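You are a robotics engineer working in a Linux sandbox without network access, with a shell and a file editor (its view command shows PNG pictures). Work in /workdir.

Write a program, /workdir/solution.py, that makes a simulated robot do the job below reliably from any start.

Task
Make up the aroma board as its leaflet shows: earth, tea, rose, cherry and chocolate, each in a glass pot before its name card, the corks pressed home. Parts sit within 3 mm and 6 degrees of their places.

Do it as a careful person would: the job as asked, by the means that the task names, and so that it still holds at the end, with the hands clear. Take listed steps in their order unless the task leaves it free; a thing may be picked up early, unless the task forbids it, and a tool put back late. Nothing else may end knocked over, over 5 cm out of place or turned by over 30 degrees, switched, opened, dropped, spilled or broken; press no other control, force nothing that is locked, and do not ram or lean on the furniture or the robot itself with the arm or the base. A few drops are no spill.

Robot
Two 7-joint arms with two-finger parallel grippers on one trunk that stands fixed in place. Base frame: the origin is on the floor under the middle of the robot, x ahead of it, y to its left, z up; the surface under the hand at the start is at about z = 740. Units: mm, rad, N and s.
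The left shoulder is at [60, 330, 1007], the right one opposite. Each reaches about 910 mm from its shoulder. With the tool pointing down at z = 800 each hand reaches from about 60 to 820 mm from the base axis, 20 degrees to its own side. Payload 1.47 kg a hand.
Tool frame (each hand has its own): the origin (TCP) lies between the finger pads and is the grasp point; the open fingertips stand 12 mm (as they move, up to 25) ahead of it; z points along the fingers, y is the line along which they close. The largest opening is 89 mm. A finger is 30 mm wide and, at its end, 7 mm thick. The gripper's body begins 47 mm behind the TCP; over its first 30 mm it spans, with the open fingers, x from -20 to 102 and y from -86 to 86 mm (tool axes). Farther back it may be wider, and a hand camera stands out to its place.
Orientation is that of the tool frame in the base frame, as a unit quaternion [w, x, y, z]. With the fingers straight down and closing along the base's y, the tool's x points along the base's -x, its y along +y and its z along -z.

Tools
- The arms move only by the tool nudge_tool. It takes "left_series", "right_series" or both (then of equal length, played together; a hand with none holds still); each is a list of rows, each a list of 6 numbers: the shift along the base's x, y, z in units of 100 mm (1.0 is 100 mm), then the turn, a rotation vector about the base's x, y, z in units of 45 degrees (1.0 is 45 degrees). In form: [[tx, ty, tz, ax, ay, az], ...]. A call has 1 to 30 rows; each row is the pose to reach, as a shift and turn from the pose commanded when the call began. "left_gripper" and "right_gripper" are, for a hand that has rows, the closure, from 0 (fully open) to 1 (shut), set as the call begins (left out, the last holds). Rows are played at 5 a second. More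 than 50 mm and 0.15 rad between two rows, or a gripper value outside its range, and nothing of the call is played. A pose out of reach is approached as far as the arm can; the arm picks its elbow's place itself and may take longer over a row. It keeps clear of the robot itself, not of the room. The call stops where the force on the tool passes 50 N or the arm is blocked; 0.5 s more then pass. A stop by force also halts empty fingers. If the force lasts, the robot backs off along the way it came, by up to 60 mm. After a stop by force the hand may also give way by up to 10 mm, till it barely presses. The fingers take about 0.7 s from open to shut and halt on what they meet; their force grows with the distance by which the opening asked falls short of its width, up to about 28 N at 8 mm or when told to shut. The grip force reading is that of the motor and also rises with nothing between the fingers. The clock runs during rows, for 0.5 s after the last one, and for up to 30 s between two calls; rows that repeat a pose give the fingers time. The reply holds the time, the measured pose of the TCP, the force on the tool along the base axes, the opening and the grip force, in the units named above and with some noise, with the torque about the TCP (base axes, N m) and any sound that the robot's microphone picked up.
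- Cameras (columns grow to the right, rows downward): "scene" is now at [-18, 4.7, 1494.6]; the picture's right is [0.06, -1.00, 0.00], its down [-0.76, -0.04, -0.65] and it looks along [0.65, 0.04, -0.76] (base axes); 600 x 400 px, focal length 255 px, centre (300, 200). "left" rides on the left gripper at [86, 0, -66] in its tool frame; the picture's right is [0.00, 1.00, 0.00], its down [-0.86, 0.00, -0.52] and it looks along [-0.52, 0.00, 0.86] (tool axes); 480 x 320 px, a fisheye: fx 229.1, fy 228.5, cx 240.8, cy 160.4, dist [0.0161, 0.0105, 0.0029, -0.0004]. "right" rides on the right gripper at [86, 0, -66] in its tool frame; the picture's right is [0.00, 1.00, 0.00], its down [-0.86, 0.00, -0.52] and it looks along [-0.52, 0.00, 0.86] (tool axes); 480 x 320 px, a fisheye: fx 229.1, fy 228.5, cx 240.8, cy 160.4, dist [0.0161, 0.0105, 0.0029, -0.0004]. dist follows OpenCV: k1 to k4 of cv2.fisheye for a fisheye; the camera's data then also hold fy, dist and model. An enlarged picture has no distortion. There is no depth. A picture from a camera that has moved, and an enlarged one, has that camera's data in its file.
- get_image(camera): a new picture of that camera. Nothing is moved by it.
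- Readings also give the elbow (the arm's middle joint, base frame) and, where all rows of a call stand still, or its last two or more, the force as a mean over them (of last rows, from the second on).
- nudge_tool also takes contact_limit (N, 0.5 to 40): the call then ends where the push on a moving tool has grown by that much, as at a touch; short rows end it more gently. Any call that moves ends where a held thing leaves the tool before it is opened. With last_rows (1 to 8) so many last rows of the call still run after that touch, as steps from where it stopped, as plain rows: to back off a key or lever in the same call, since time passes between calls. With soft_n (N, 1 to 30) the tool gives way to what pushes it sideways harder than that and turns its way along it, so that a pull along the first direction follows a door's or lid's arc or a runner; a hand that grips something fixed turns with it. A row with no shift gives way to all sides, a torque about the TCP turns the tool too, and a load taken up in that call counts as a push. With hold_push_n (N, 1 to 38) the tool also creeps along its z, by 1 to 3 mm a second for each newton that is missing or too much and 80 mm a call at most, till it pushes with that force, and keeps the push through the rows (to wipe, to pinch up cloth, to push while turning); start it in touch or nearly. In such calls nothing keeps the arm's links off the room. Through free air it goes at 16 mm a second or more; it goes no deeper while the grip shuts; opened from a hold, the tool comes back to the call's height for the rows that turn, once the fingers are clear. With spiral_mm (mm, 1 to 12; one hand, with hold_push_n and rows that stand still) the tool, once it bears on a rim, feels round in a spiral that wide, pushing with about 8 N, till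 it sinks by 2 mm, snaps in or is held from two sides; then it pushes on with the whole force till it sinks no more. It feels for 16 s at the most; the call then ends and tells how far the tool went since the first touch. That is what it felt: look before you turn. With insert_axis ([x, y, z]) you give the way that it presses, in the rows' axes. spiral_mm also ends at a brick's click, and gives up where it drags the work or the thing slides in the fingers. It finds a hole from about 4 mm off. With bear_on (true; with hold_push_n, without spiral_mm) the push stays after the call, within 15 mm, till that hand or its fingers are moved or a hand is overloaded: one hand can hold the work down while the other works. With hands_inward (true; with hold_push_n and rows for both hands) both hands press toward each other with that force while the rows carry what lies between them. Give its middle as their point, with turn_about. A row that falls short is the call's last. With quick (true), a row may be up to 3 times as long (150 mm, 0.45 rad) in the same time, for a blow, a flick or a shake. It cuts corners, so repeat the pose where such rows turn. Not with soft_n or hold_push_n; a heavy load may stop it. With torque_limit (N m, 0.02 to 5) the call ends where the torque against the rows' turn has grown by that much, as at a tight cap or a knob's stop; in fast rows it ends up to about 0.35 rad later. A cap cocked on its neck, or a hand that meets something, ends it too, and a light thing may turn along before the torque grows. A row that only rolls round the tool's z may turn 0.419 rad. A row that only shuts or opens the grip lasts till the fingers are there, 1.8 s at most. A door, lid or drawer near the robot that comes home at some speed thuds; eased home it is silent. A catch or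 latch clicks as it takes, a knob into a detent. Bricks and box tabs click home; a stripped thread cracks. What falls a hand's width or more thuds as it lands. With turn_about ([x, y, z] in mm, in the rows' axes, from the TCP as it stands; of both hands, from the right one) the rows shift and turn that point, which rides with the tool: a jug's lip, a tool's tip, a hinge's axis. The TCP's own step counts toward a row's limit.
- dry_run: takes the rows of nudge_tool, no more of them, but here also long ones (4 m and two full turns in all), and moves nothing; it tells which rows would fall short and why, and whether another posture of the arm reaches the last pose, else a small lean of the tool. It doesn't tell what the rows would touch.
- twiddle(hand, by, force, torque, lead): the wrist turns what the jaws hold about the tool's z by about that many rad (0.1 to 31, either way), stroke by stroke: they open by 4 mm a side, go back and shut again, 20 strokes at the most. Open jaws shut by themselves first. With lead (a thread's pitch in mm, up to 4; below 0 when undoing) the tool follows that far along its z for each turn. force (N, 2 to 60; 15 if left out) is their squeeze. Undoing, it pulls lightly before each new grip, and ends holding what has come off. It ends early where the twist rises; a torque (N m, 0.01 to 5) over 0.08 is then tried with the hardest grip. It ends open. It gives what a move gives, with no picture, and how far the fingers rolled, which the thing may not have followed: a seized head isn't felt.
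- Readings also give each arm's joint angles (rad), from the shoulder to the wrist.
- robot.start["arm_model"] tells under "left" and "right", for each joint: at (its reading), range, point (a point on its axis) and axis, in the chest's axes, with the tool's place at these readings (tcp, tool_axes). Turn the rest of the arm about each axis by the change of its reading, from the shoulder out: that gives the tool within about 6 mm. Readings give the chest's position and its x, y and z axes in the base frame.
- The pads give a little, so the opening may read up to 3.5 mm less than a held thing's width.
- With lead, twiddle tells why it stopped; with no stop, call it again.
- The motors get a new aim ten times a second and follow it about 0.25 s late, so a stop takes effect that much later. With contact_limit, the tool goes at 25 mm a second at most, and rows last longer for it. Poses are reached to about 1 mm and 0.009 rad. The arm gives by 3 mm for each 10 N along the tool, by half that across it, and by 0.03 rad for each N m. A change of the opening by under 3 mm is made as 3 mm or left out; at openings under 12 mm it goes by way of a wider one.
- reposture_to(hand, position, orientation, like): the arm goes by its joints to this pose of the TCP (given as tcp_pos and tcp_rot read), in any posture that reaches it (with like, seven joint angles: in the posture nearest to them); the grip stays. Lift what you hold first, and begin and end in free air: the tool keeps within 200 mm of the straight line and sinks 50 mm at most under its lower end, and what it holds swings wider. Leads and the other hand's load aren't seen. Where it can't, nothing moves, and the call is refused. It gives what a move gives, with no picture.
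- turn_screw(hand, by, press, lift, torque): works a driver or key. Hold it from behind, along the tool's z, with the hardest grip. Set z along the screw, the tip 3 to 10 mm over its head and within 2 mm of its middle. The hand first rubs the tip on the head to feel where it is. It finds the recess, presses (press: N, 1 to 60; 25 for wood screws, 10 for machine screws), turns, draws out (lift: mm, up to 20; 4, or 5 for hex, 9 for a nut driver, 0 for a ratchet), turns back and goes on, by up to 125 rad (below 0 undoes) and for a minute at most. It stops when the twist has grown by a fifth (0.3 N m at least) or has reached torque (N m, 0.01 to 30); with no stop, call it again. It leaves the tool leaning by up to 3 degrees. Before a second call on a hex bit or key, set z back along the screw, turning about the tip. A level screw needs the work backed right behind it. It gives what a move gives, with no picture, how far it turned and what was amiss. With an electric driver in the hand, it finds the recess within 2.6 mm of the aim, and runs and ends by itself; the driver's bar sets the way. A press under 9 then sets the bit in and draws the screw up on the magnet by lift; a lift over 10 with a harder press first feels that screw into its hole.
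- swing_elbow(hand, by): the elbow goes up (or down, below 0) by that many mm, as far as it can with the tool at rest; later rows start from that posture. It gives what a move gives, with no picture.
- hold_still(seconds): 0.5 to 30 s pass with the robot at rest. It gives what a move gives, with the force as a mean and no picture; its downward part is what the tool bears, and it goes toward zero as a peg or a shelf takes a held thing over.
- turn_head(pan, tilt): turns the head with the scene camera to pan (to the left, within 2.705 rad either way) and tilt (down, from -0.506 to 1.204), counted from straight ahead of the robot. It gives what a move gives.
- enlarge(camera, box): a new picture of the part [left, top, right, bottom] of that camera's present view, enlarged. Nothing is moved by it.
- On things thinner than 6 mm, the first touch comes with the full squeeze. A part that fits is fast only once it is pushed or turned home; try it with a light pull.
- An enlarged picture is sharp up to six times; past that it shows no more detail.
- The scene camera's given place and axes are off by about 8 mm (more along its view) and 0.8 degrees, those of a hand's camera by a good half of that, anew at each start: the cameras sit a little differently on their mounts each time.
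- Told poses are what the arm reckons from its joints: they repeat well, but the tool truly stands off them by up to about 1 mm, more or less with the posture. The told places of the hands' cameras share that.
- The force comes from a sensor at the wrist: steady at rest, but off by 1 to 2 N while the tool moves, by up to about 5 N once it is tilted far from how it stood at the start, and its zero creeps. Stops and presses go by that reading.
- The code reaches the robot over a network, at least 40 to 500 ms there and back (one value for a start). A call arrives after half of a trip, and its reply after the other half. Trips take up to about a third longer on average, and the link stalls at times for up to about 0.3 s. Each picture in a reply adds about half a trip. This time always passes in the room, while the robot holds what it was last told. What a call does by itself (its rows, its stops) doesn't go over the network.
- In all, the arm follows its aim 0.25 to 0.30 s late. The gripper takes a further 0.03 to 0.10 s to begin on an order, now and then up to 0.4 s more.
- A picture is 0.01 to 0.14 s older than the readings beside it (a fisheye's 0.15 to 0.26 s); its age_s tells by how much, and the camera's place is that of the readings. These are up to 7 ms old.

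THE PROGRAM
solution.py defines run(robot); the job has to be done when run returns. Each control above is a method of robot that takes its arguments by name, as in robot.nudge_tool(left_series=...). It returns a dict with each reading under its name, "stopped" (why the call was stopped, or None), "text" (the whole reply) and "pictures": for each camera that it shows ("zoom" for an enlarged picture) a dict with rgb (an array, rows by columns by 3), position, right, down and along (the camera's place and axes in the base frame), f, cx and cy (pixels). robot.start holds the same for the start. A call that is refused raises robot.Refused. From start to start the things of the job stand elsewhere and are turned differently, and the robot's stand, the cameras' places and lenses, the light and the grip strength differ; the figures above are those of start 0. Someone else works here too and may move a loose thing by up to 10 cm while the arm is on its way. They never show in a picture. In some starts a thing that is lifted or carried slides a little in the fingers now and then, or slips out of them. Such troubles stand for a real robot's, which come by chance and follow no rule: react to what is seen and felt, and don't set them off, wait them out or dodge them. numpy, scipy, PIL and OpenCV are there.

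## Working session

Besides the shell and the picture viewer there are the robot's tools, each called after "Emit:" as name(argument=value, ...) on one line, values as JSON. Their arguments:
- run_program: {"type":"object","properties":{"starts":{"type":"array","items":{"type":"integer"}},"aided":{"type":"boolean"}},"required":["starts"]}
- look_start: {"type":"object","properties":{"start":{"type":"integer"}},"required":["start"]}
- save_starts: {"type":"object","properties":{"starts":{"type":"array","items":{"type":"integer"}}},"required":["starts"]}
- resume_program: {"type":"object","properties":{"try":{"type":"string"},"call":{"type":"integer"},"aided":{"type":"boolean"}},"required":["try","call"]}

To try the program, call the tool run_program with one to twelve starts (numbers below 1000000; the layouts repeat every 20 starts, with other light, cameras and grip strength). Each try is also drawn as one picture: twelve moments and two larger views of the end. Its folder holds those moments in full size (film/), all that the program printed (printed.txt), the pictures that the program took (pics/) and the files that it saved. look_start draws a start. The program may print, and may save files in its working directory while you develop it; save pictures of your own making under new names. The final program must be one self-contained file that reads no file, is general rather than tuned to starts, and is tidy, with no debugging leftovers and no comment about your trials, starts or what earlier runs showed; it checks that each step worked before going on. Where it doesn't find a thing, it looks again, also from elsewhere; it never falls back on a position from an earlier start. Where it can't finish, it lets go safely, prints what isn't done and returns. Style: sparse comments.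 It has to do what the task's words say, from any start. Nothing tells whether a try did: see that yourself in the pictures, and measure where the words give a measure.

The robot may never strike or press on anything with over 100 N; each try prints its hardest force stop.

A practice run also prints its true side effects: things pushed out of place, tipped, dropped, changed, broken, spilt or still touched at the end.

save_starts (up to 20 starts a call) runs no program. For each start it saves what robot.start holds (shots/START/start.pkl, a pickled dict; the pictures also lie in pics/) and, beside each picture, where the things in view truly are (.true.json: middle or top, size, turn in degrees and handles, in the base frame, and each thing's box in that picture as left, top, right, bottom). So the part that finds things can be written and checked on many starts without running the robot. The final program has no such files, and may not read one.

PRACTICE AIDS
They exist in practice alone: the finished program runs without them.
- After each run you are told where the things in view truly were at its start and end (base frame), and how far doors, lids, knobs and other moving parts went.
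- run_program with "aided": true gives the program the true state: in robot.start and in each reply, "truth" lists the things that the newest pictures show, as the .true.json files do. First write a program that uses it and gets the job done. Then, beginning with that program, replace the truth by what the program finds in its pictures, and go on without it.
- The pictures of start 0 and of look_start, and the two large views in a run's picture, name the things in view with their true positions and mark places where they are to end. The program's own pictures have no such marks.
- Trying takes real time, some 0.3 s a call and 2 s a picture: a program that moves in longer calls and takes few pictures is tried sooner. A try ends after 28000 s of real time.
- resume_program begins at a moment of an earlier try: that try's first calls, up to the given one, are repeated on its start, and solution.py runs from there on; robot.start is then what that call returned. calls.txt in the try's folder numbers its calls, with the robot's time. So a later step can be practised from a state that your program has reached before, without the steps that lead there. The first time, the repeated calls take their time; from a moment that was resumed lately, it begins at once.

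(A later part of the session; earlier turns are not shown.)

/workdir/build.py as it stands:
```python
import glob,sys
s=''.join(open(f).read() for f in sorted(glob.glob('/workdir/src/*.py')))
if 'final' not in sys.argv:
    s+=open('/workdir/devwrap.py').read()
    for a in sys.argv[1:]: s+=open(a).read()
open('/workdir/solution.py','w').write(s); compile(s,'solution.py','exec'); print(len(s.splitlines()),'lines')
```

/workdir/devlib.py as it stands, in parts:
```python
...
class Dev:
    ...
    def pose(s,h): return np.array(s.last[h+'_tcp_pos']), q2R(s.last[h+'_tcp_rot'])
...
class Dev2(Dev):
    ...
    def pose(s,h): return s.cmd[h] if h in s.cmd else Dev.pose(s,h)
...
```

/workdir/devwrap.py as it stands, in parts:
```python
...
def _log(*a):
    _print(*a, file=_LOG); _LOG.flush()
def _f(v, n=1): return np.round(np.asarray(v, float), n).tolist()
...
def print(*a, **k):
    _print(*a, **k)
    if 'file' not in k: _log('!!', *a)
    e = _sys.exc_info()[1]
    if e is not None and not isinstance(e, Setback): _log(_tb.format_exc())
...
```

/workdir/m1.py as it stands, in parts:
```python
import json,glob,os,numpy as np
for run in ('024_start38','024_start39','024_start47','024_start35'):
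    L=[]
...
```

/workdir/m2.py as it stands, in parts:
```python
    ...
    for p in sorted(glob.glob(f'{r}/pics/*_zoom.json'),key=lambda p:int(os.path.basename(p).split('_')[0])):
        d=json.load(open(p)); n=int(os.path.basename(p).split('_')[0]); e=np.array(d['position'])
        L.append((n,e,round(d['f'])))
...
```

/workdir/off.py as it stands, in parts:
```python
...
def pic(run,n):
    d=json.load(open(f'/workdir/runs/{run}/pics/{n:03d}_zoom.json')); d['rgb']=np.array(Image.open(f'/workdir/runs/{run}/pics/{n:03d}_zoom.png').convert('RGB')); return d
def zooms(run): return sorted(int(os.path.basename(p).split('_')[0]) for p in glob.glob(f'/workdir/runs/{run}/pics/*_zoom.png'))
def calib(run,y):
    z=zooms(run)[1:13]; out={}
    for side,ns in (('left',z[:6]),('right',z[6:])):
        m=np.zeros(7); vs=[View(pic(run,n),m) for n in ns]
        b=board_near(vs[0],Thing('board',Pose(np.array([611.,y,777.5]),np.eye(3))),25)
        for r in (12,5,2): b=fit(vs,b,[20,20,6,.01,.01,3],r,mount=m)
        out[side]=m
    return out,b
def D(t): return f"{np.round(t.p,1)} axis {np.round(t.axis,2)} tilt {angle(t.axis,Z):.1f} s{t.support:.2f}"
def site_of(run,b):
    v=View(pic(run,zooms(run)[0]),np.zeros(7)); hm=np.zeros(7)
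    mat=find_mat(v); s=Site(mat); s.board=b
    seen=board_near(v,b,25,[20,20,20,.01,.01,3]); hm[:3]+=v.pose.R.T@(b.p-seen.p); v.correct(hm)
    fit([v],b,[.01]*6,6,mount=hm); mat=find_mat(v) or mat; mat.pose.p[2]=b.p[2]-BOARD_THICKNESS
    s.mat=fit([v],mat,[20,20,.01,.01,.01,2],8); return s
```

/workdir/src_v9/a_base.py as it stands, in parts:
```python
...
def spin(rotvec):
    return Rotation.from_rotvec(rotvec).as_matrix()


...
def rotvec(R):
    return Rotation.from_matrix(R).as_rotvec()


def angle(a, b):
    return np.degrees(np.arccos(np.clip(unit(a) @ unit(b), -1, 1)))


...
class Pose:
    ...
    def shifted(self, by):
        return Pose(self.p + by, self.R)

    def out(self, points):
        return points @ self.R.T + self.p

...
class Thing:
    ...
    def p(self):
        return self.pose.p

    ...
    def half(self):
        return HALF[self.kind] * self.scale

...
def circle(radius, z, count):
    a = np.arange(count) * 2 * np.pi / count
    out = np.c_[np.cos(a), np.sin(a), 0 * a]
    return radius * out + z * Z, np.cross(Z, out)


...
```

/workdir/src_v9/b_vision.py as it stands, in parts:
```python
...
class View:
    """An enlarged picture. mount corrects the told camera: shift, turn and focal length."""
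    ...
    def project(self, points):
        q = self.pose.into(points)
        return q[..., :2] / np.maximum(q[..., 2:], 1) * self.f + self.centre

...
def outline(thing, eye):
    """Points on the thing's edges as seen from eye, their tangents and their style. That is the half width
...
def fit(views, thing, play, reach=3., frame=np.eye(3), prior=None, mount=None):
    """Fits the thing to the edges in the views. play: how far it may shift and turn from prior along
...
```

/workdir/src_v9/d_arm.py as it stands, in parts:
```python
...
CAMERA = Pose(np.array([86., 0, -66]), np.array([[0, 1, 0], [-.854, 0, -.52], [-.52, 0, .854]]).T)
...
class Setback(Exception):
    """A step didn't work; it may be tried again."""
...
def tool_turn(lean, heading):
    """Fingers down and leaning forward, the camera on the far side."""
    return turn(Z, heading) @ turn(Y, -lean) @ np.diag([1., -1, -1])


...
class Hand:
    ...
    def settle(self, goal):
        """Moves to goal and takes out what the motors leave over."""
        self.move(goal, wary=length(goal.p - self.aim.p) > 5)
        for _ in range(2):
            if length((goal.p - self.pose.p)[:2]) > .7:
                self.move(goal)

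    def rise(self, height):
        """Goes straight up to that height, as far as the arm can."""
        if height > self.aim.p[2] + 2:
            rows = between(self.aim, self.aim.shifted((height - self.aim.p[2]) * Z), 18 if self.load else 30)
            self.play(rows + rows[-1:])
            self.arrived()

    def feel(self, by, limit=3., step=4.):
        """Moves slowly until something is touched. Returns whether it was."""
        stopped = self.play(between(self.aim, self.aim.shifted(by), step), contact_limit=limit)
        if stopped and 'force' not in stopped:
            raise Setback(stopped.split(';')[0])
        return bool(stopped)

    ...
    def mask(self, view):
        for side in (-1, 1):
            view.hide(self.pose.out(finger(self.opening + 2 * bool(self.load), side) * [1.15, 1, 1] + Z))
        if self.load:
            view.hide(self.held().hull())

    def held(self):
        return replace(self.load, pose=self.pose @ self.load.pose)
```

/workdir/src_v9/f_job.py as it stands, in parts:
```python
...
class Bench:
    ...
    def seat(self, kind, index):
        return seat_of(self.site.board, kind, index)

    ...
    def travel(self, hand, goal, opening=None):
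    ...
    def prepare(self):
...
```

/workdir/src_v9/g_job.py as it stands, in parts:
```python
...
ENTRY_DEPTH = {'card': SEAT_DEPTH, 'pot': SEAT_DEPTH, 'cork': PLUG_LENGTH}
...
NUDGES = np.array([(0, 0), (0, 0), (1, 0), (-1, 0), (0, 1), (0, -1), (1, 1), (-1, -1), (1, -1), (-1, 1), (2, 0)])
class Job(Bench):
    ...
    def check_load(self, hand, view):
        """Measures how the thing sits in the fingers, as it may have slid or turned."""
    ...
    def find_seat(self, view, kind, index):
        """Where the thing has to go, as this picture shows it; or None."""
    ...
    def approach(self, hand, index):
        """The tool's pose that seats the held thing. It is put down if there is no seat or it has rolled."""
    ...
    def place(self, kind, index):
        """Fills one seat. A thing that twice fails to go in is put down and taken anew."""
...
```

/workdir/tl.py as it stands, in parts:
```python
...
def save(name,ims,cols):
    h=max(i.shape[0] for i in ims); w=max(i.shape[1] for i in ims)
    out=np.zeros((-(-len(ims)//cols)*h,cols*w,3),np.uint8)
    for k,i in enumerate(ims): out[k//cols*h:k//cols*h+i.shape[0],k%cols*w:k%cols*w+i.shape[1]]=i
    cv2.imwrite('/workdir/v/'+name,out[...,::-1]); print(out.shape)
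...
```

```bash
cd /workdir && cp solution_v9_final.py solution.py; grep -n "calibrate " runs/025_start39/log.txt | grep '\*' | cut -c1-200; awk '/choose ==== card 0/{f=1} f' runs/025_start39/log.txt | cut -c1-215 | grep -v "dry" | head -75
```

```text
19:  * calibrate [2.6, -5.9, -8.7] [-0.26, -0.29, 0.1] board@[610.9, -0.3, 777.7] rot[0.0, -0.0, -0.0] s0.94 q0.00
35:  * calibrate [1.0, 2.3, 3.3] [-0.3, -0.16, 0.23] board@[608.9, 0.6, 777.4] rot[0.0, -0.0, 0.1] s0.96 q0.00
  * choose ==== card 0 card:earth@[754.4, 0.7, 789.8] rot[-0.0, 0.0, -0.0] s0.92 q0.66 left cost0.8 aside=False
#51 t86.2 l nudge move<travel<view_of<spot [644.7, 29.8, 872.6] e[-0.2, -0.3, -0.3] F[-0.5, 0.0, -0.3] w88.8/0.0 q[1.3, 0.8, -1.0, 2.1, -0.5, -0.5, 1.1]  
#52 pic {'camera': 'left', 'box': [109, 0, 369, 260]} look<view_of<spot<fetch
  * spot card:earth@[756.9, 0.2, 789.7] rot[0.2, 0.5, 0.3] s1.00 q0.72 TRUE d[0.9, 0.2, -0.3] tilt0 yaw-90.0
#54 t89.5 l nudge move<travel<fetch [757.9, -0.1, 885.8] e[0.4, 0.0, 0.4] F[-0.4, -0.5, 0.0] w76.0/0.0 q[0.7, 0.8, -0.2, 1.4, -0.4, 0.4, 0.9]  
#55 pic {'camera': 'left', 'box': [130, 100, 350, 320]} look<confirm<fetch
  * confirm card:earth@[756.4, -0.4, 789.8] rot[-0.0, 0.2, 0.2] s1.00 q0.72 TRUE d[0.4, -0.4, -0.2] tilt0 yaw-90.0
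#56 t91.2 l nudge move<fetch<place [756.4, -0.2, 865.3] e[-0.4, 0.2, -0.2] F[0.1, -0.3, -0.3] w64.0/0.2 q[0.7, 0.8, -0.3, 1.4, -0.4, 0.3, 0.9]  
#57 t94.0 l nudge feel<close_on<fetch [756.8, 0.0, 827.3] e[-0.0, 0.4, -0.2] F[-0.4, -0.4, -0.3] w64.0/0.2 q[0.7, 0.9, -0.3, 1.4, -0.4, 0.3, 1.0]  
#58 t95.6 l nudge set_opening<grip<close_on<fetch [756.8, 0.1, 827.5] e[-0.0, 0.5, -0.0] F[-0.4, -0.4, -0.3] w50.0/18.2 q[0.7, 0.9, -0.3, 1.4, -0.4, 0.3, 1.0]  
#59 t97.3 l nudge move<fetch<place [756.6, -0.9, 847.9] e[-0.2, -0.5, 0.4] F[-0.1, -0.3, -0.6] w50.0/18.0 q[0.7, 0.9, -0.3, 1.4, -0.4, 0.3, 0.9]  
  * fetch cost6.1 width50.0 head0 aside=False L40 load card:earth@[-24.4, -0.0, 28.7] rot[-169.1, -0.0, -61.6] s1.00 q0.72
#61 t99.2 l nudge move<travel<look_at_seat<approach [756.8, -0.2, 890.8] e[0.1, 0.4, -0.0] F[-0.5, -0.4, -0.5] w50.0/18.0 q[0.7, 0.8, -0.3, 1.4, -0.4, 0.4, 0.9]  
#62 t102.2 l nudge move<travel<look_at_seat<approach [651.7, 144.3, 890.7] e[-0.3, -0.3, -0.1] F[-0.5, -0.4, -0.6] w50.0/18.3 q[0.8, 0.4, -0.6, 2.1, -0.7, 0.0, 1.0]  
#63 t103.9 l nudge move<travel<look_at_seat<approach [652.0, 144.8, 872.8] e[0.0, 0.2, -0.3] F[-0.4, -0.2, -0.2] w50.0/18.0 q[0.8, 0.4, -0.6, 2.1, -0.7, -0.0, 1.1]  
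#64 pic {'camera': 'left', 'box': [104, 50, 374, 320]} look<look_at_seat<approach<insert<put_in
  * check_load card:earth@[-24.4, -0.0, 28.5] rot[-169.0, 0.2, -61.9] s0.85 q0.72 TRUE d[0.8, -0.3, 0.3] tilt0 yaw-90.0
  * find_seat [665.5, 143.4, 801.8] board@[610.5, -0.6, 777.8] rot[0.0, -0.0, -0.0] s0.88 q0.00
#66 t105.8 l nudge move<travel<insert<put_in [651.9, 144.5, 890.6] e[-0.1, -0.2, -0.0] F[-0.6, -0.5, -0.4] w50.0/18.5 q[0.8, 0.4, -0.6, 2.1, -0.7, 0.0, 1.0]  
#67 t106.9 l nudge move<travel<insert<put_in [666.1, 143.5, 890.7] e[0.4, 0.2, 0.1] F[-0.6, -0.4, -0.4] w50.0/18.3 q[0.8, 0.4, -0.5, 2.1, -0.6, 0.0, 1.0]  
#68 t109.0 l nudge move<travel<insert<put_in [665.6, 143.5, 864.5] e[-0.1, 0.2, 0.2] F[-0.6, -0.6, -0.1] w50.0/18.4 q[0.8, 0.5, -0.6, 2.1, -0.7, -0.0, 1.0]  
#69 t110.1 l nudge move<settle<insert<put_in [665.6, 143.4, 864.4] e[-0.1, 0.1, 0.1] F[-0.7, -0.6, -0.1] w50.0/17.9 q[0.8, 0.5, -0.6, 2.1, -0.7, -0.0, 1.0]  
#70 t113.0 l nudge feel<insert<put_in<place [665.8, 143.2, 853.3] e[0.1, -0.2, 19.0] F[-0.4, -0.2, -0.3] w50.0/18.7 q[0.8, 0.5, -0.6, 2.1, -0.6, -0.1, 1.0] stopped in row 11 (left hand): the force on the tool change
#71 t114.1 l nudge rise<insert<put_in<place [665.6, 143.0, 864.7] e[-0.1, -0.4, 0.4] F[-0.5, -0.3, -0.3] w50.0/18.8 q[0.8, 0.5, -0.6, 2.1, -0.6, -0.0, 1.0]  
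#73 t115.8 l nudge move<travel<look_at_seat<approach [665.9, 143.2, 891.3] e[0.3, -0.0, 0.7] F[-0.5, -0.5, -0.5] w50.0/18.1 q[0.8, 0.4, -0.5, 2.1, -0.6, 0.0, 1.0]  
#74 t117.0 l nudge move<travel<look_at_seat<approach [653.2, 144.0, 890.3] e[-0.5, 0.6, -0.3] F[-0.7, -0.6, -0.1] w50.0/18.0 q[0.8, 0.4, -0.6, 2.1, -0.7, 0.0, 1.0]  
#75 t118.6 l nudge move<travel<look_at_seat<approach [653.3, 143.5, 873.5] e[-0.4, 0.1, 0.2] F[-0.5, -0.5, -0.1] w50.0/18.1 q[0.8, 0.4, -0.6, 2.1, -0.7, -0.0, 1.0]  
#76 pic {'camera': 'left', 'box': [104, 50, 374, 320]} look<look_at_seat<approach<insert<put_in
  * check_load card:earth@[-23.9, 0.3, 29.1] rot[168.7, 0.7, 62.1] s0.79 q0.72 TRUE d[0.8, -0.9, -0.1] tilt0 yaw-90.0
  * find_seat [666.0, 143.3, 802.2] board@[610.9, -0.7, 778.2] rot[0.0, -0.0, -0.0] s0.91 q0.00
#78 t120.6 l nudge move<travel<insert<put_in [654.2, 143.4, 890.7] e[0.7, -0.0, -0.1] F[-0.5, -0.6, -0.3] w50.0/18.3 q[0.8, 0.4, -0.6, 2.1, -0.7, 0.0, 1.0]  
#79 t121.7 l nudge move<travel<insert<put_in [665.7, 143.8, 890.3] e[0.4, 0.3, -0.5] F[-0.4, -0.8, -0.3] w50.0/17.9 q[0.8, 0.4, -0.5, 2.1, -0.6, 0.0, 1.0]  
#80 t123.7 l nudge move<travel<insert<put_in [665.5, 143.5, 864.8] e[0.2, -0.0, -0.1] F[-0.2, -0.3, -0.3] w50.0/18.4 q[0.8, 0.5, -0.6, 2.1, -0.6, -0.0, 1.0]  
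#81 t124.9 l nudge move<settle<insert<put_in [665.4, 143.5, 864.9] e[0.1, -0.0, 0.0] F[-0.3, -0.2, -0.4] w50.0/18.1 q[0.8, 0.5, -0.6, 2.1, -0.6, -0.0, 1.0]  
#82 t130.1 l nudge feel<insert<put_in<place [665.5, 143.0, 839.5] e[0.2, -0.5, 4.6] F[0.0, -0.5, 0.7] w50.0/18.3 q[0.8, 0.6, -0.6, 2.1, -0.6, -0.1, 1.0] stopped in row 23 (left hand): the force on the tool changed b
#83 t131.7 l nudge set_opening<let_go<put_in<place [665.5, 142.9, 839.5] e[0.2, -0.6, -0.1] F[-0.1, -0.4, 0.1] w58.0/0.1 q[0.8, 0.6, -0.6, 2.1, -0.6, -0.1, 1.1]  
#84 t133.1 l nudge move<let_go<put_in<place [664.8, 143.2, 879.2] e[-0.5, -0.2, -0.4] F[-0.6, -0.7, -0.6] w58.0/0.1 q[0.8, 0.4, -0.6, 2.1, -0.6, 0.0, 1.0]  
#85 pic {'camera': 'left', 'box': [140, 120, 340, 320]} look<inspect<put_in<place<_mk
  * seen_seated card:earth@[665.6, 143.9, 803.0] rot[-0.1, 0.1, 0.4] s1.00 q0.00 off[-0.3, 0.6, 0.8] TRUE d[0.6, -0.1, 1.0] tilt0 yaw-89.0
  * choose ==== card 1 card:tea@[754.3, -159.1, 790.0] rot[-0.1, 0.0, -0.7] s0.97 q0.73 right cost3.1 aside=False
#86 t135.2 l nudge rise<park<travel<view_of [664.8, 143.1, 970.5] e[-0.3, -0.2, 0.5] F[-0.4, -0.2, -0.2] w58.0/0.0 q[0.7, 0.2, -0.4, 2.0, -0.5, 0.2, 0.8]  
#87 t138.2 l repos reposture<park<travel<view_of<spot [520.7, 519.4, 1060.3] e[0.7, -0.6, 0.3] F[-0.5, 0.0, 0.0] w58.0/0.0 q[-0.2, -0.0, -0.2, 1.8, -0.0, 1.3, -0.0]  
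#89 t142.2 r nudge move<travel<view_of<spot [640.9, -158.9, 872.9] e[-0.0, 0.2, -0.2] F[0.0, 1.0, 0.8] w88.8/0.0 q[-0.2, 0.4, 0.5, 2.1, -2.2, 0.4, 2.3]  
#90 pic {'camera': 'right', 'box': [109, 0, 369, 260]} look<view_of<spot<fetch
  * spot card:tea@[755.3, -159.5, 789.4] rot[-0.1, 0.8, 0.0] s1.00 q0.79 TRUE d[-0.7, 0.5, -0.6] tilt0 yaw-90.0
#91 t145.2 r nudge rise<travel<fetch [640.9, -159.2, 980.1] e[-0.0, -0.2, 0.1] F[-0.2, 0.8, 0.5] w88.8/0.0 q[-0.2, 0.1, 0.4, 2.1, -1.8, 0.3, 1.9]  
#92 t147.5 r repos reposture<travel<fetch<place [755.8, -158.9, 979.8] e[-0.3, 0.4, -0.2] F[-0.3, 1.1, 0.5] w88.8/0.1 q[-0.1, 0.5, 0.5, 1.6, -0.7, 0.6, 0.7]  
#93 t149.1 r nudge move<travel<fetch [755.3, -159.0, 884.1] e[-0.8, 0.3, -0.9] F[-0.3, 1.0, 0.2] w76.0/0.1 q[-0.0, 0.6, 0.3, 1.6, -0.8, 0.4, 0.9]  
#94 pic {'camera': 'right', 'box': [130, 100, 350, 320]} look<confirm<fetch
  * confirm card:tea@[755.2, -159.1, 790.6] rot[-0.0, 0.2, 0.2] s1.00 q0.79 TRUE d[-0.8, 0.9, 0.6] tilt0 yaw-90.0
#95 t150.7 r nudge move<fetch<place [755.2, -160.0, 866.2] e[-0.4, -0.9, -0.1] F[-0.2, 1.2, 0.3] w64.0/0.1 q[-0.0, 0.7, 0.3, 1.6, -0.9, 0.4, 0.9]  
#96 t153.5 r nudge feel<close_on<fetch [756.1, -159.0, 828.4] e[0.5, 0.1, 0.1] F[-0.4, 0.9, 0.4] w64.0/0.1 q[0.0, 0.7, 0.2, 1.6, -0.9, 0.3, 1.0]  
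#97 t155.1 r nudge set_opening<grip<close_on<fetch [756.0, -159.0, 829.1] e[0.4, 0.1, 0.8] F[-0.5, 0.9, 2.5] w50.0/18.6 q[0.0, 0.7, 0.2, 1.6, -0.9, 0.3, 1.0]  
#98 t156.8 r nudge move<fetch<place [755.6, -158.9, 848.5] e[0.0, 0.2, 0.2] F[-0.4, 1.1, 0.0] w50.0/18.9 q[0.0, 0.7, 0.3, 1.6, -0.9, 0.3, 0.9]  
  * fetch cost8.1 width50.0 head0 aside=False L35 load card:tea@[-22.6, 0.0, 31.2] rot[171.7, -0.0, 54.1] s1.00 q0.79
#100 t158.8 r nudge move<travel<look_at_seat<approach [755.8, -158.6, 891.9] e[0.2, 0.4, 0.3] F[-0.3, 0.8, 0.2] w50.0/18.2 q[-0.0, 0.6, 0.4, 1.6, -0.8, 0.4, 0.9]  
#101 t160.3 r nudge move<travel<look_at_seat<approach [712.8, -158.9, 892.0] e[0.2, 0.1, 0.4] F[-0.2, 1.1, 0.4] w50.0/18.7 q[-0.0, 0.5, 0.3, 1.8, -0.9, 0.3, 1.0]  
#102 t164.1 r nudge move<travel<look_at_seat<approach [655.0, 71.0, 891.8] e[0.5, -0.3, 0.2] F[-0.1, 1.1, 0.5] w50.0/17.8 q[0.4, 0.7, 0.3, 1.5, -1.0, 0.7, 1.3]  
#103 t165.7 r nudge move<travel<look_at_seat<approach [655.1, 71.4, 875.0] e[0.6, 0.1, 0.3] F[0.0, 1.1, 0.7] w50.0/18.2 q[0.4, 0.7, 0.3, 1.5, -1.0, 0.7, 1.3]  
#104 pic {'camera': 'right', 'box': [105, 50, 375, 320]} look<look_at_seat<approach<insert<put_in
  * check_load card:tea@[-22.5, -0.2, 31.5] rot[171.5, 0.3, 54.1] s0.88 q0.79 TRUE d[-1.3, 0.5, 0.3] tilt1 yaw-90.0
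  * find_seat [663.9, 72.5, 802.1] board@[609.0, 0.4, 778.1] rot[0.0, -0.0, 0.1] s0.89 q0.00
#106 t167.7 r nudge move<travel<insert<put_in [655.0, 71.1, 891.2] e[0.2, -0.2, -0.6] F[-0.2, 1.1, 0.2] w50.0/18.4 q[0.4, 0.7, 0.3, 1.5, -1.0, 0.7, 1.3]  
#107 t168.9 r nudge move<travel<insert<put_in [664.3, 72.1, 892.2] e[-0.0, -0.2, 0.4] F[0.0, 1.0, 0.6] w50.0/18.0 q[0.4, 0.7, 0.3, 1.5, -0.9, 0.7, 1.3]  
#108 t170.9 r nudge move<travel<insert<put_in [664.0, 72.4, 865.9] e[-0.3, 0.1, 0.1] F[-0.2, 0.8, 0.2] w50.0/18.1 q[0.4, 0.7, 0.3, 1.5, -1.0, 0.6, 1.3]  
#109 t172.3 r nudge move<settle<insert<put_in [663.9, 72.7, 866.1] e[-0.4, 0.4, 0.3] F[-0.3, 0.9, 0.2] w50.0/18.2 q[0.4, 0.7, 0.3, 1.5, -1.0, 0.6, 1.3]  
#110 t177.6 r nudge feel<insert<put_in<place [664.5, 72.4, 841.1] e[0.4, -0.1, 5.2] F[-0.1, 1.0, 0.9] w50.0/18.6 q[0.4, 0.8, 0.3, 1.5, -1.0, 0.6, 1.4] stopped in row 23 (right hand): the force on the tool changed by
#111 t179.2 r nudge set_opening<let_go<put_in<place [664.6, 72.4, 841.2] e[0.5, -0.1, 0.1] F[-0.2, 0.8, 0.3] w58.0/0.0 q[0.4, 0.8, 0.3, 1.5, -1.0, 0.6, 1.4]  
#112 t180.5 r nudge move<let_go<put_in<place [664.3, 72.4, 880.9] e[0.2, -0.1, -0.2] F[-0.5, 1.0, 0.4] w58.0/0.0 q[0.4, 0.7, 0.3, 1.5, -1.0, 0.7, 1.3]  
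#113 pic {'camera': 'right', 'box': [139, 115, 339, 315]} look<inspect<put_in<place<_mk
  * seen_seated card:tea@[664.2, 72.4, 801.5] rot[-0.1, 0.2, 0.0] s0.90 q0.00 off[0.3, -0.2, -0.6] TRUE d[-0.8, 0.4, -0.5] tilt0 yaw-90.0
#114 t182.4 r nudge rise<park<run<run [664.2, 72.8, 969.7] e[-0.0, 0.4, -0.3] F[-0.2, 1.1, 0.2] w58.0/0.0 q[0.4, 0.6, 0.4, 1.4, -0.8, 0.8, 1.1]  
#115 t185.4 r repos reposture<park<run<run<<module> [521.0, -519.0, 1059.7] e[1.0, 1.0, -0.3] F[-0.7, 0.7, 0.2] w58.0/0.0 q[-0.4, -0.0, -0.0, 1.8, 0.0, 1.3, -0.0]  
!! Not done: rose card, cherry card, chocolate card, earth pot, tea pot, rose pot, cherry pot, chocolate pot, earth aroma, tea aroma, rose aroma, cherry aroma, chocolate aroma, earth cork, tea cork, rose cork, cherr
```

```bash
cd /workdir && cat > m3.py <<'EOF'
from off import *
import pickle,sys
class H: pass
def draw(v,*ts):
    im=np.ascontiguousarray(np.clip(v.rgb*1.5,0,255).astype(np.uint8)); im=cv2.resize(im,None,fx=4,fy=4,interpolation=cv2.INTER_CUBIC)
    for t,c in zip(ts,((0,255,255),(0,0,255))):
        for u in v.project(outline(t,v.eye)[0]): cv2.circle(im,tuple((4*u+1.5).round().astype(int).tolist()),2,c,-1)
    c=(4*v.project(ts[0].p)).astype(int); return im[c[1]-250:c[1]+150,c[0]-350:c[0]+350]
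run='024_start39'
M,b=calib(run,0); site=site_of(run,b)
print(M,D(b))
v=View(pic(run,48),M['left'])
vs=[View(pic(run,n),M['left']) for n in zooms(run)[1:7]]
b=fit(vs,b,[20,20,6,.01,.01,3],4); print(D(b))
hand=H(); R0=spin(np.radians([-169.1,0,-61.6])); hand.load=Thing('card',Pose(np.array([-24.4,0,28.7]),R0),'earth')
hand.held=lambda:replace(hand.load,pose=hand.pose@hand.load.pose)
hand.opening=50; hand.mask=lambda v:Hand.mask(hand,v)
class J(Job):
    def __init__(s): s.site=site; s.done=set()
j=J(); site.board=b; ims=[]
for n in (80,95,110,125,140,155,169,184,198,212):
    d=pic(run,n); v=View(d,M['left'])
    # tool pose from the camera's place: the zoom looks along its own axis, so take the turn from the planned lean
    R=tool_turn(40,0); hand.pose=Pose(np.array(d['position'])-R@CAMERA.p,R)
    j.check_load(hand,v); hand.mask(v); seat=j.find_seat(v,'card',0); h=hand.held()
    foot=h.pose.out(-40*Z)
    print(n,'in hand',np.round(hand.load.p,2),'foot-cam',np.round(foot-d['position'],2),'rot',np.round(np.degrees(rotvec(h.pose.R)),1),'s%.2f'%h.support,'seat',np.round(seat.p,2),np.round(np.degrees(rotvec(seat.R)),2))
    ims.append(draw(v,h,site.board))
Image.fromarray(np.vstack([np.hstack(ims[:2]),np.hstack([ims[4],ims[9]])])).save('z2.png')
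EOF
python m3.py; cat runs/024_start39/pics/095_zoom.json; ls runs/024_start39/pics | sort -n | sed -n 38,50p; sed -n 62,100p runs/024_start39/calls.txt | tr '\n' ';'
```

```text
{'left': array([ 2.66980465e+00, -5.74683395e+00, -8.96417521e+00, -4.46757682e-03,
       -5.35440365e-03,  1.97553546e-03, -3.61147373e-04]), 'right': array([ 9.01690906e-01,  2.41170970e+00,  3.23445706e+00, -6.19706119e-03,
       -3.61246615e-03,  3.92102636e-03, -1.91523814e-04])} [608.5   0.8 777.4] axis [-0.  0.  1.] tilt 0.0 s0.87
[ 6.107e+02 -4.000e-01  7.780e+02] axis [-0.  0.  1.] tilt 0.0 s0.93
80 in hand [-24.27  -0.6   28.59] foot-cam [ -23.42    0.72 -183.34] rot [ 0.2 -0.4  0. ] s0.77 seat [665.66 143.2  802.16] [-0.   -0.   -0.03]
95 in hand [-25.53   0.21  26.92] foot-cam [ -26.25   -0.21 -182.87] rot [0.  0.8 0.4] s0.77 seat [665.54 143.45 802.54] [-0.   -0.   -0.03]
110 in hand [-29.95  -0.4   32.09] foot-cam [ -26.1     0.34 -189.67] rot [-0.1  0.5  0.1] s0.86 seat [665.61 143.29 802.62] [-0.   -0.   -0.04]
125 in hand [-35.2   -0.83  37.87] foot-cam [ -26.09    0.78 -197.48] rot [-0.1  0.   0.3] s0.77 seat [665.51 143.28 802.51] [-0.   -0.   -0.06]
140 in hand [-29.4   -1.43  34.65] foot-cam [ -23.97    1.36 -191.28] rot [-0.1  0.4 -0.5] s0.83 seat [665.67 143.46 802.49] [-0.   -0.   -0.05]
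155 in hand [-29.19  -1.3   34.63] foot-cam [ -23.96    1.21 -191.13] rot [-0.1  0.6 -0.3] s0.85 seat [665.54 143.62 802.42] [-0.   -0.   -0.06]
169 in hand [-28.29  -2.3   35.49] foot-cam [ -22.5     2.33 -191.22] rot [ 0.1  0.3 -0.3] s0.86 seat [665.88 143.45 802.3 ] [-0.   -0.   -0.05]
184 in hand [-28.49  -1.65  35.35] foot-cam [ -23.11    1.66 -191.23] rot [ 0.   0.8 -0.2] s0.86 seat [665.58 143.3  802.3 ] [-0.   -0.   -0.06]
198 in hand [-26.46  -1.36  37.28] foot-cam [ -19.67    1.35 -191.4 ] rot [-0.  -0.1 -0. ] s0.82 seat [665.52 143.24 802.25] [-0.   -0.   -0.05]
212 in hand [-26.83  -1.56  36.82] foot-cam [ -20.61    1.55 -191.29] rot [-0.   0.4 -0.4] s0.83 seat [665.62 143.4  802.34] [-0.   -0.   -0.04]
{"position": [680.5, 142.9, 986.1], "right": [0.0044, -1.0, 0.0005], "down": [-0.9891, -0.0044, -0.1471], "along": [0.1471, 0.0001, -0.9891], "f": 298.3, "cx": 244.0, "cy": 185.8, "age_s": 0.181}058_zoom.png
060_zoom.json
060_zoom.png
065_zoom.json
065_zoom.png
069_zoom.json
069_zoom.png
080_zoom.json
080_zoom.png
095_zoom.json
095_zoom.png
110_zoom.json
110_zoom.png
62 113.0 s nudge_tool;63 114.7 s nudge_tool;64 114.9 s enlarge;65 115.6 s dry_run;66 117.0 s nudge_tool;67 118.2 s nudge_tool;68 120.2 s nudge_tool;69 121.4 s nudge_tool;70 125.2 s nudge_tool;71 126.7 s nudge_tool;72 127.9 s nudge_tool;73 128.2 s dry_run;74 129.6 s nudge_tool;75 130.8 s nudge_tool;76 132.4 s nudge_tool;77 132.6 s enlarge;78 133.2 s dry_run;79 134.4 s nudge_tool;80 135.5 s nudge_tool;81 137.6 s nudge_tool;82 138.7 s nudge_tool;83 142.5 s nudge_tool;84 144.0 s nudge_tool;85 145.2 s nudge_tool;86 145.5 s dry_run;87 146.9 s nudge_tool;88 148.1 s nudge_tool;89 149.7 s nudge_tool;90 149.9 s enlarge;91 150.6 s dry_run;92 151.7 s nudge_tool;93 152.9 s nudge_tool;94 154.8 s nudge_tool;95 156.0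 s nudge_tool;96 159.9 s nudge_tool;97 161.4 s nudge_tool;98 162.6 s nudge_tool;99 162.9 s dry_run;100 164.2 s nudge_tool;
```

View /workdir/z2.png

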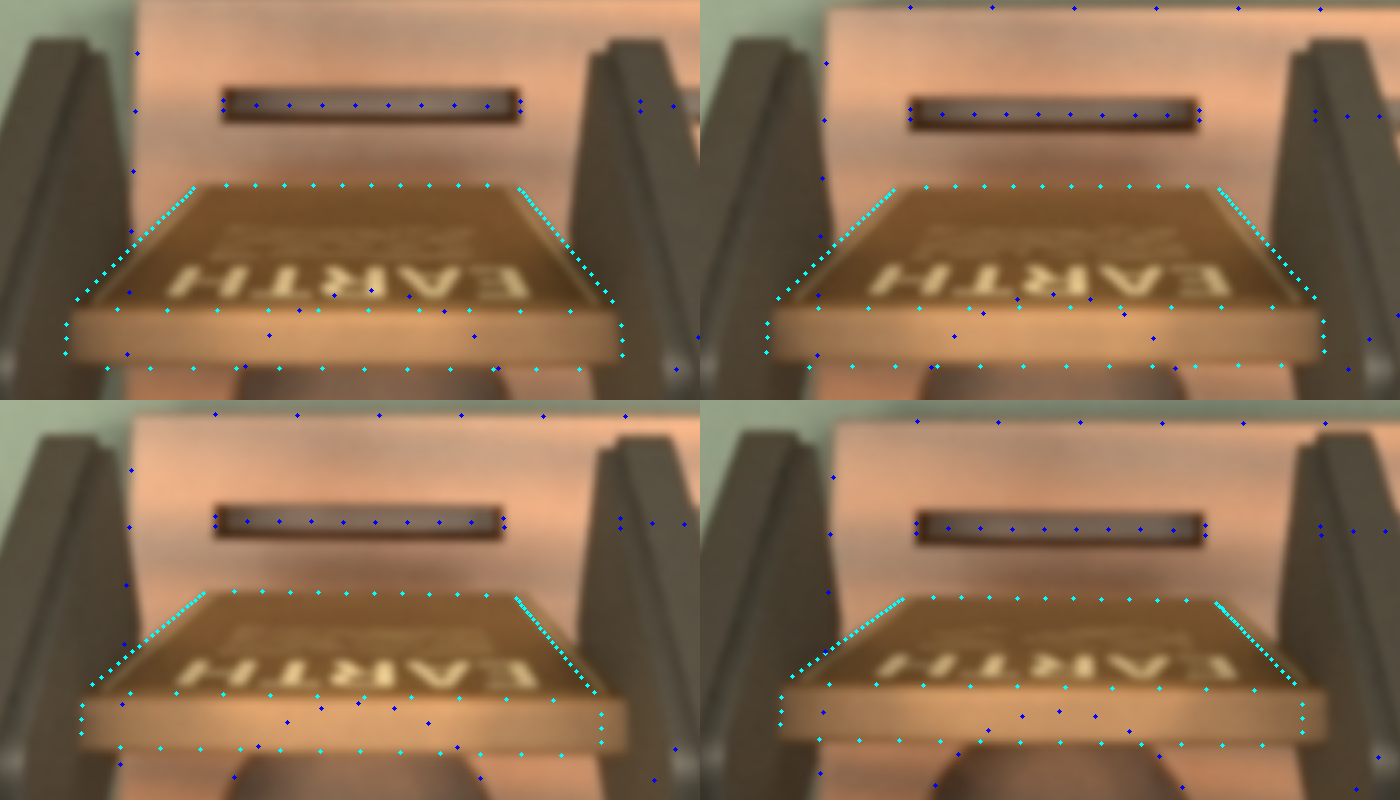

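```bash
cd /workdir && python - <<'EOF'
s=open('m3.py').read()
s=s.replace("R=tool_turn(40,0); hand.pose","R=v.told.R@CAMERA.R.T; u,_,vt=np.linalg.svd(R); R=u@vt; hand.pose")
s=s.replace("print(n,'in hand'","print(n,'tool',np.round(hand.pose.p,1),'lean%.1f'%angle(R[:,2],-Z),'in hand'")
s=s.replace("'foot-cam',np.round(foot-d['position'],2)","'foot',np.round(hand.load.pose.out(-40*Z),1)")
s=s.replace("print(M,D(b))","")
open('m3.py','w').write(s)
EOF
python m3.py
```

```text
[ 6.107e+02 -4.000e-01  7.780e+02] axis [-0.  0.  1.] tilt 0.0 s0.93
80 tool [653.2 145.2 873.6] lean40.6 in hand [-25.37   0.13  27.56] foot [-51.2   0.1  58.1] rot [ 0.4 -0.4  0. ] s0.77 seat [665.66 143.19 802.17] [-0.   -0.   -0.04]
95 tool [656.7 142.7 880.3] lean39.8 in hand [-25.35   0.11  27.46] foot [-51.3   0.1  57.9] rot [-0.1  0.7  0.2] s0.81 seat [665.54 143.46 802.55] [-0.   -0.   -0.02]
110 tool [656.  141.4 881.1] lean40.4 in hand [-25.3    0.05  27.2 ] foot [-51.6   0.1  57.4] rot [-0.2  0.7  0.7] s0.82 seat [665.61 143.3  802.67] [-0.   -0.   -0.04]
125 tool [656.1 142.1 880.6] lean40.8 in hand [-25.55   0.37  27.35] foot [-52.1   0.4  57.3] rot [ 0.2  0.7 -0.4] s0.82 seat [665.51 143.3  802.53] [-0.   -0.   -0.06]
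140 tool [656.  141.9 880.3] lean41.3 in hand [-25.8    0.39  27.38] foot [-52.6   0.5  57.1] rot [ 0.1  0.7 -0.4] s0.83 seat [665.68 143.48 802.5 ] [-0.   -0.   -0.05]
155 tool [656.1 141.3 880.9] lean41.4 in hand [-25.82   0.26  27.32] foot [-52.6   0.4  57. ] rot [0.  0.7 0.1] s0.85 seat [665.55 143.66 802.5 ] [-0.   -0.   -0.07]
169 tool [656.2 142.8 881.1] lean41.9 in hand [-25.85   0.2   27.19] foot [-52.8   0.3  56.8] rot [0.4 0.5 0.4] s0.77 seat [665.89 143.47 802.28] [-0.   -0.   -0.05]
184 tool [655.6 141.9 880.5] lean41.8 in hand [-25.88   0.21  26.95] foot [-53.1   0.3  56.2] rot [ 0.   1.1 -0. ] s0.81 seat [665.59 143.32 802.3 ] [-0.   -0.   -0.06]
198 tool [655.3 142.2 880.8] lean42.9 in hand [-25.86   0.18  26.9 ] foot [-53.1   0.3  56.1] rot [-0.1  0.1 -0. ] s0.79 seat [665.55 143.24 802.27] [-0.   -0.   -0.06]
212 tool [655.4 141.9 880.6] lean42.7 in hand [-26.     0.41  26.9 ] foot [-53.4   0.5  56. ] rot [ 0.1  0.6 -0.3] s0.83 seat [665.61 143.4  802.37] [-0.   -0.   -0.04]
```

View /workdir/z2.png

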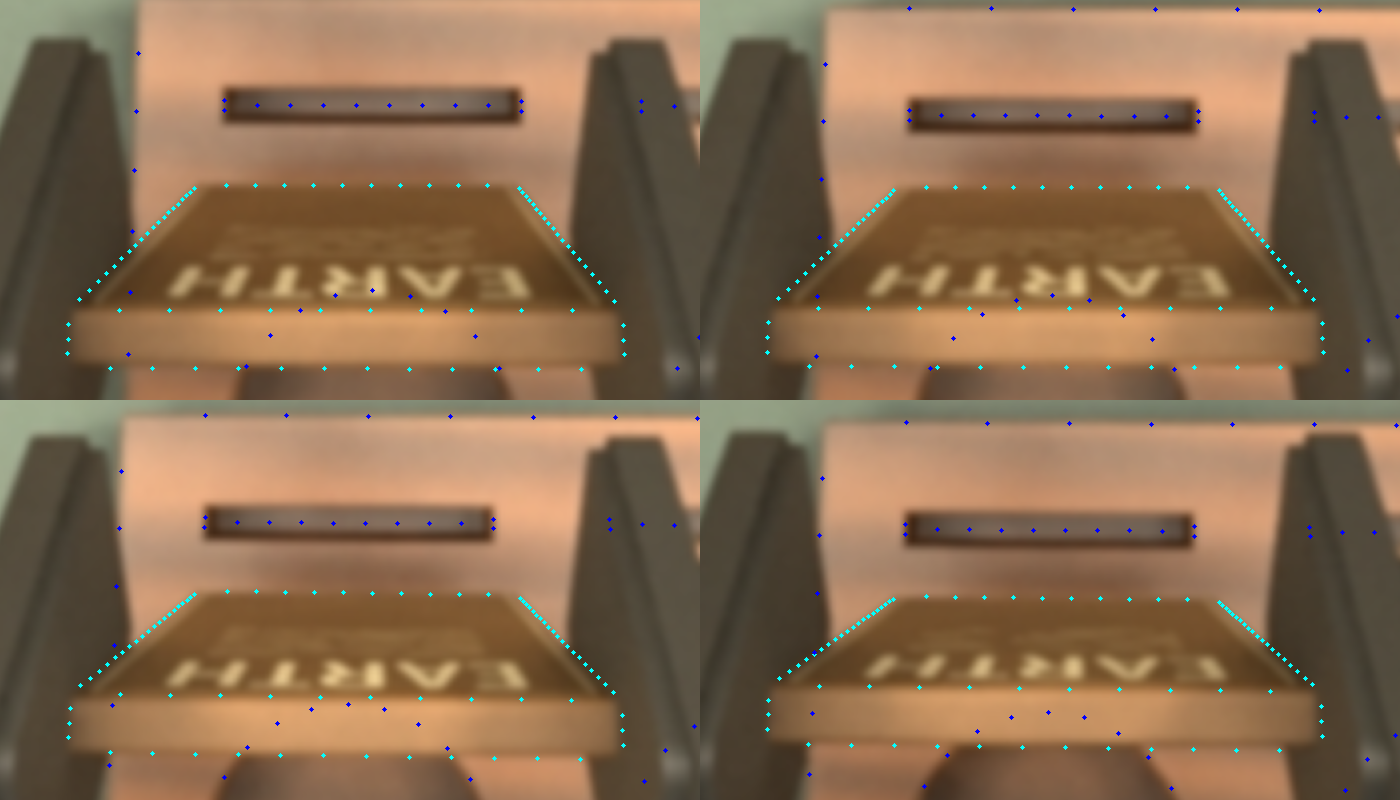

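```bash
cd /workdir && cat > exp_foot.py <<'EOF'

def _foot(hand, tool): return (tool @ hand.load.pose).out(-hand.load.half[2] * Z)
def _ins(self, hand, index):
    kind = hand.load.kind
    depth = ENTRY_DEPTH[kind]
    for k, nudge in enumerate(NUDGES * (.8 if kind == 'card' else 1.5)):
        home = self.approach(hand, index)
        start = home.shifted(np.r_[nudge, depth + 9])
        self.travel(hand, start)
        hand.settle(start)
        def err(): return f"foot{_f((_foot(hand, hand.pose) - _foot(hand, home))[:2], 2)} tcp{_f((hand.pose.p - home.p)[:2], 2)} rot{_f(np.degrees(rotvec(hand.pose.R @ home.R.T)), 2)}"
        a = err()
        hand.snapped = False
        hand.feel(-6.5 * Z, step=1.3)
        b = err()
        hand.feel(-(depth + 7.5) * Z, step=1.3 if kind == 'card' else 2.5)
        c = err()
        if 3.5 < hand.pose.p[2] - home.p[2] < depth - 3.5:
            hand.feel((home.p[2] - 8 - hand.aim.p[2]) * Z, 6, 2)
        ok = hand.pose.p[2] - home.p[2] < depth / 2
        _log('FOOT', hand.side[0], index, k, 'IN ' if ok else 'OUT', '|', a, '|', b, '|', c, '| F', _f(hand.force))
        if ok:
            return
        hand.rise(start.p[2])
    raise Setback(f"the {kind} doesn't go in")
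Job.insert = _ins
def _mk(s):
    s.prepare()
    for i in range(5): s.place('card', i)
Job.make_up = _mk
EOF
python build.py exp_foot.py
```

```text
2019 lines
```

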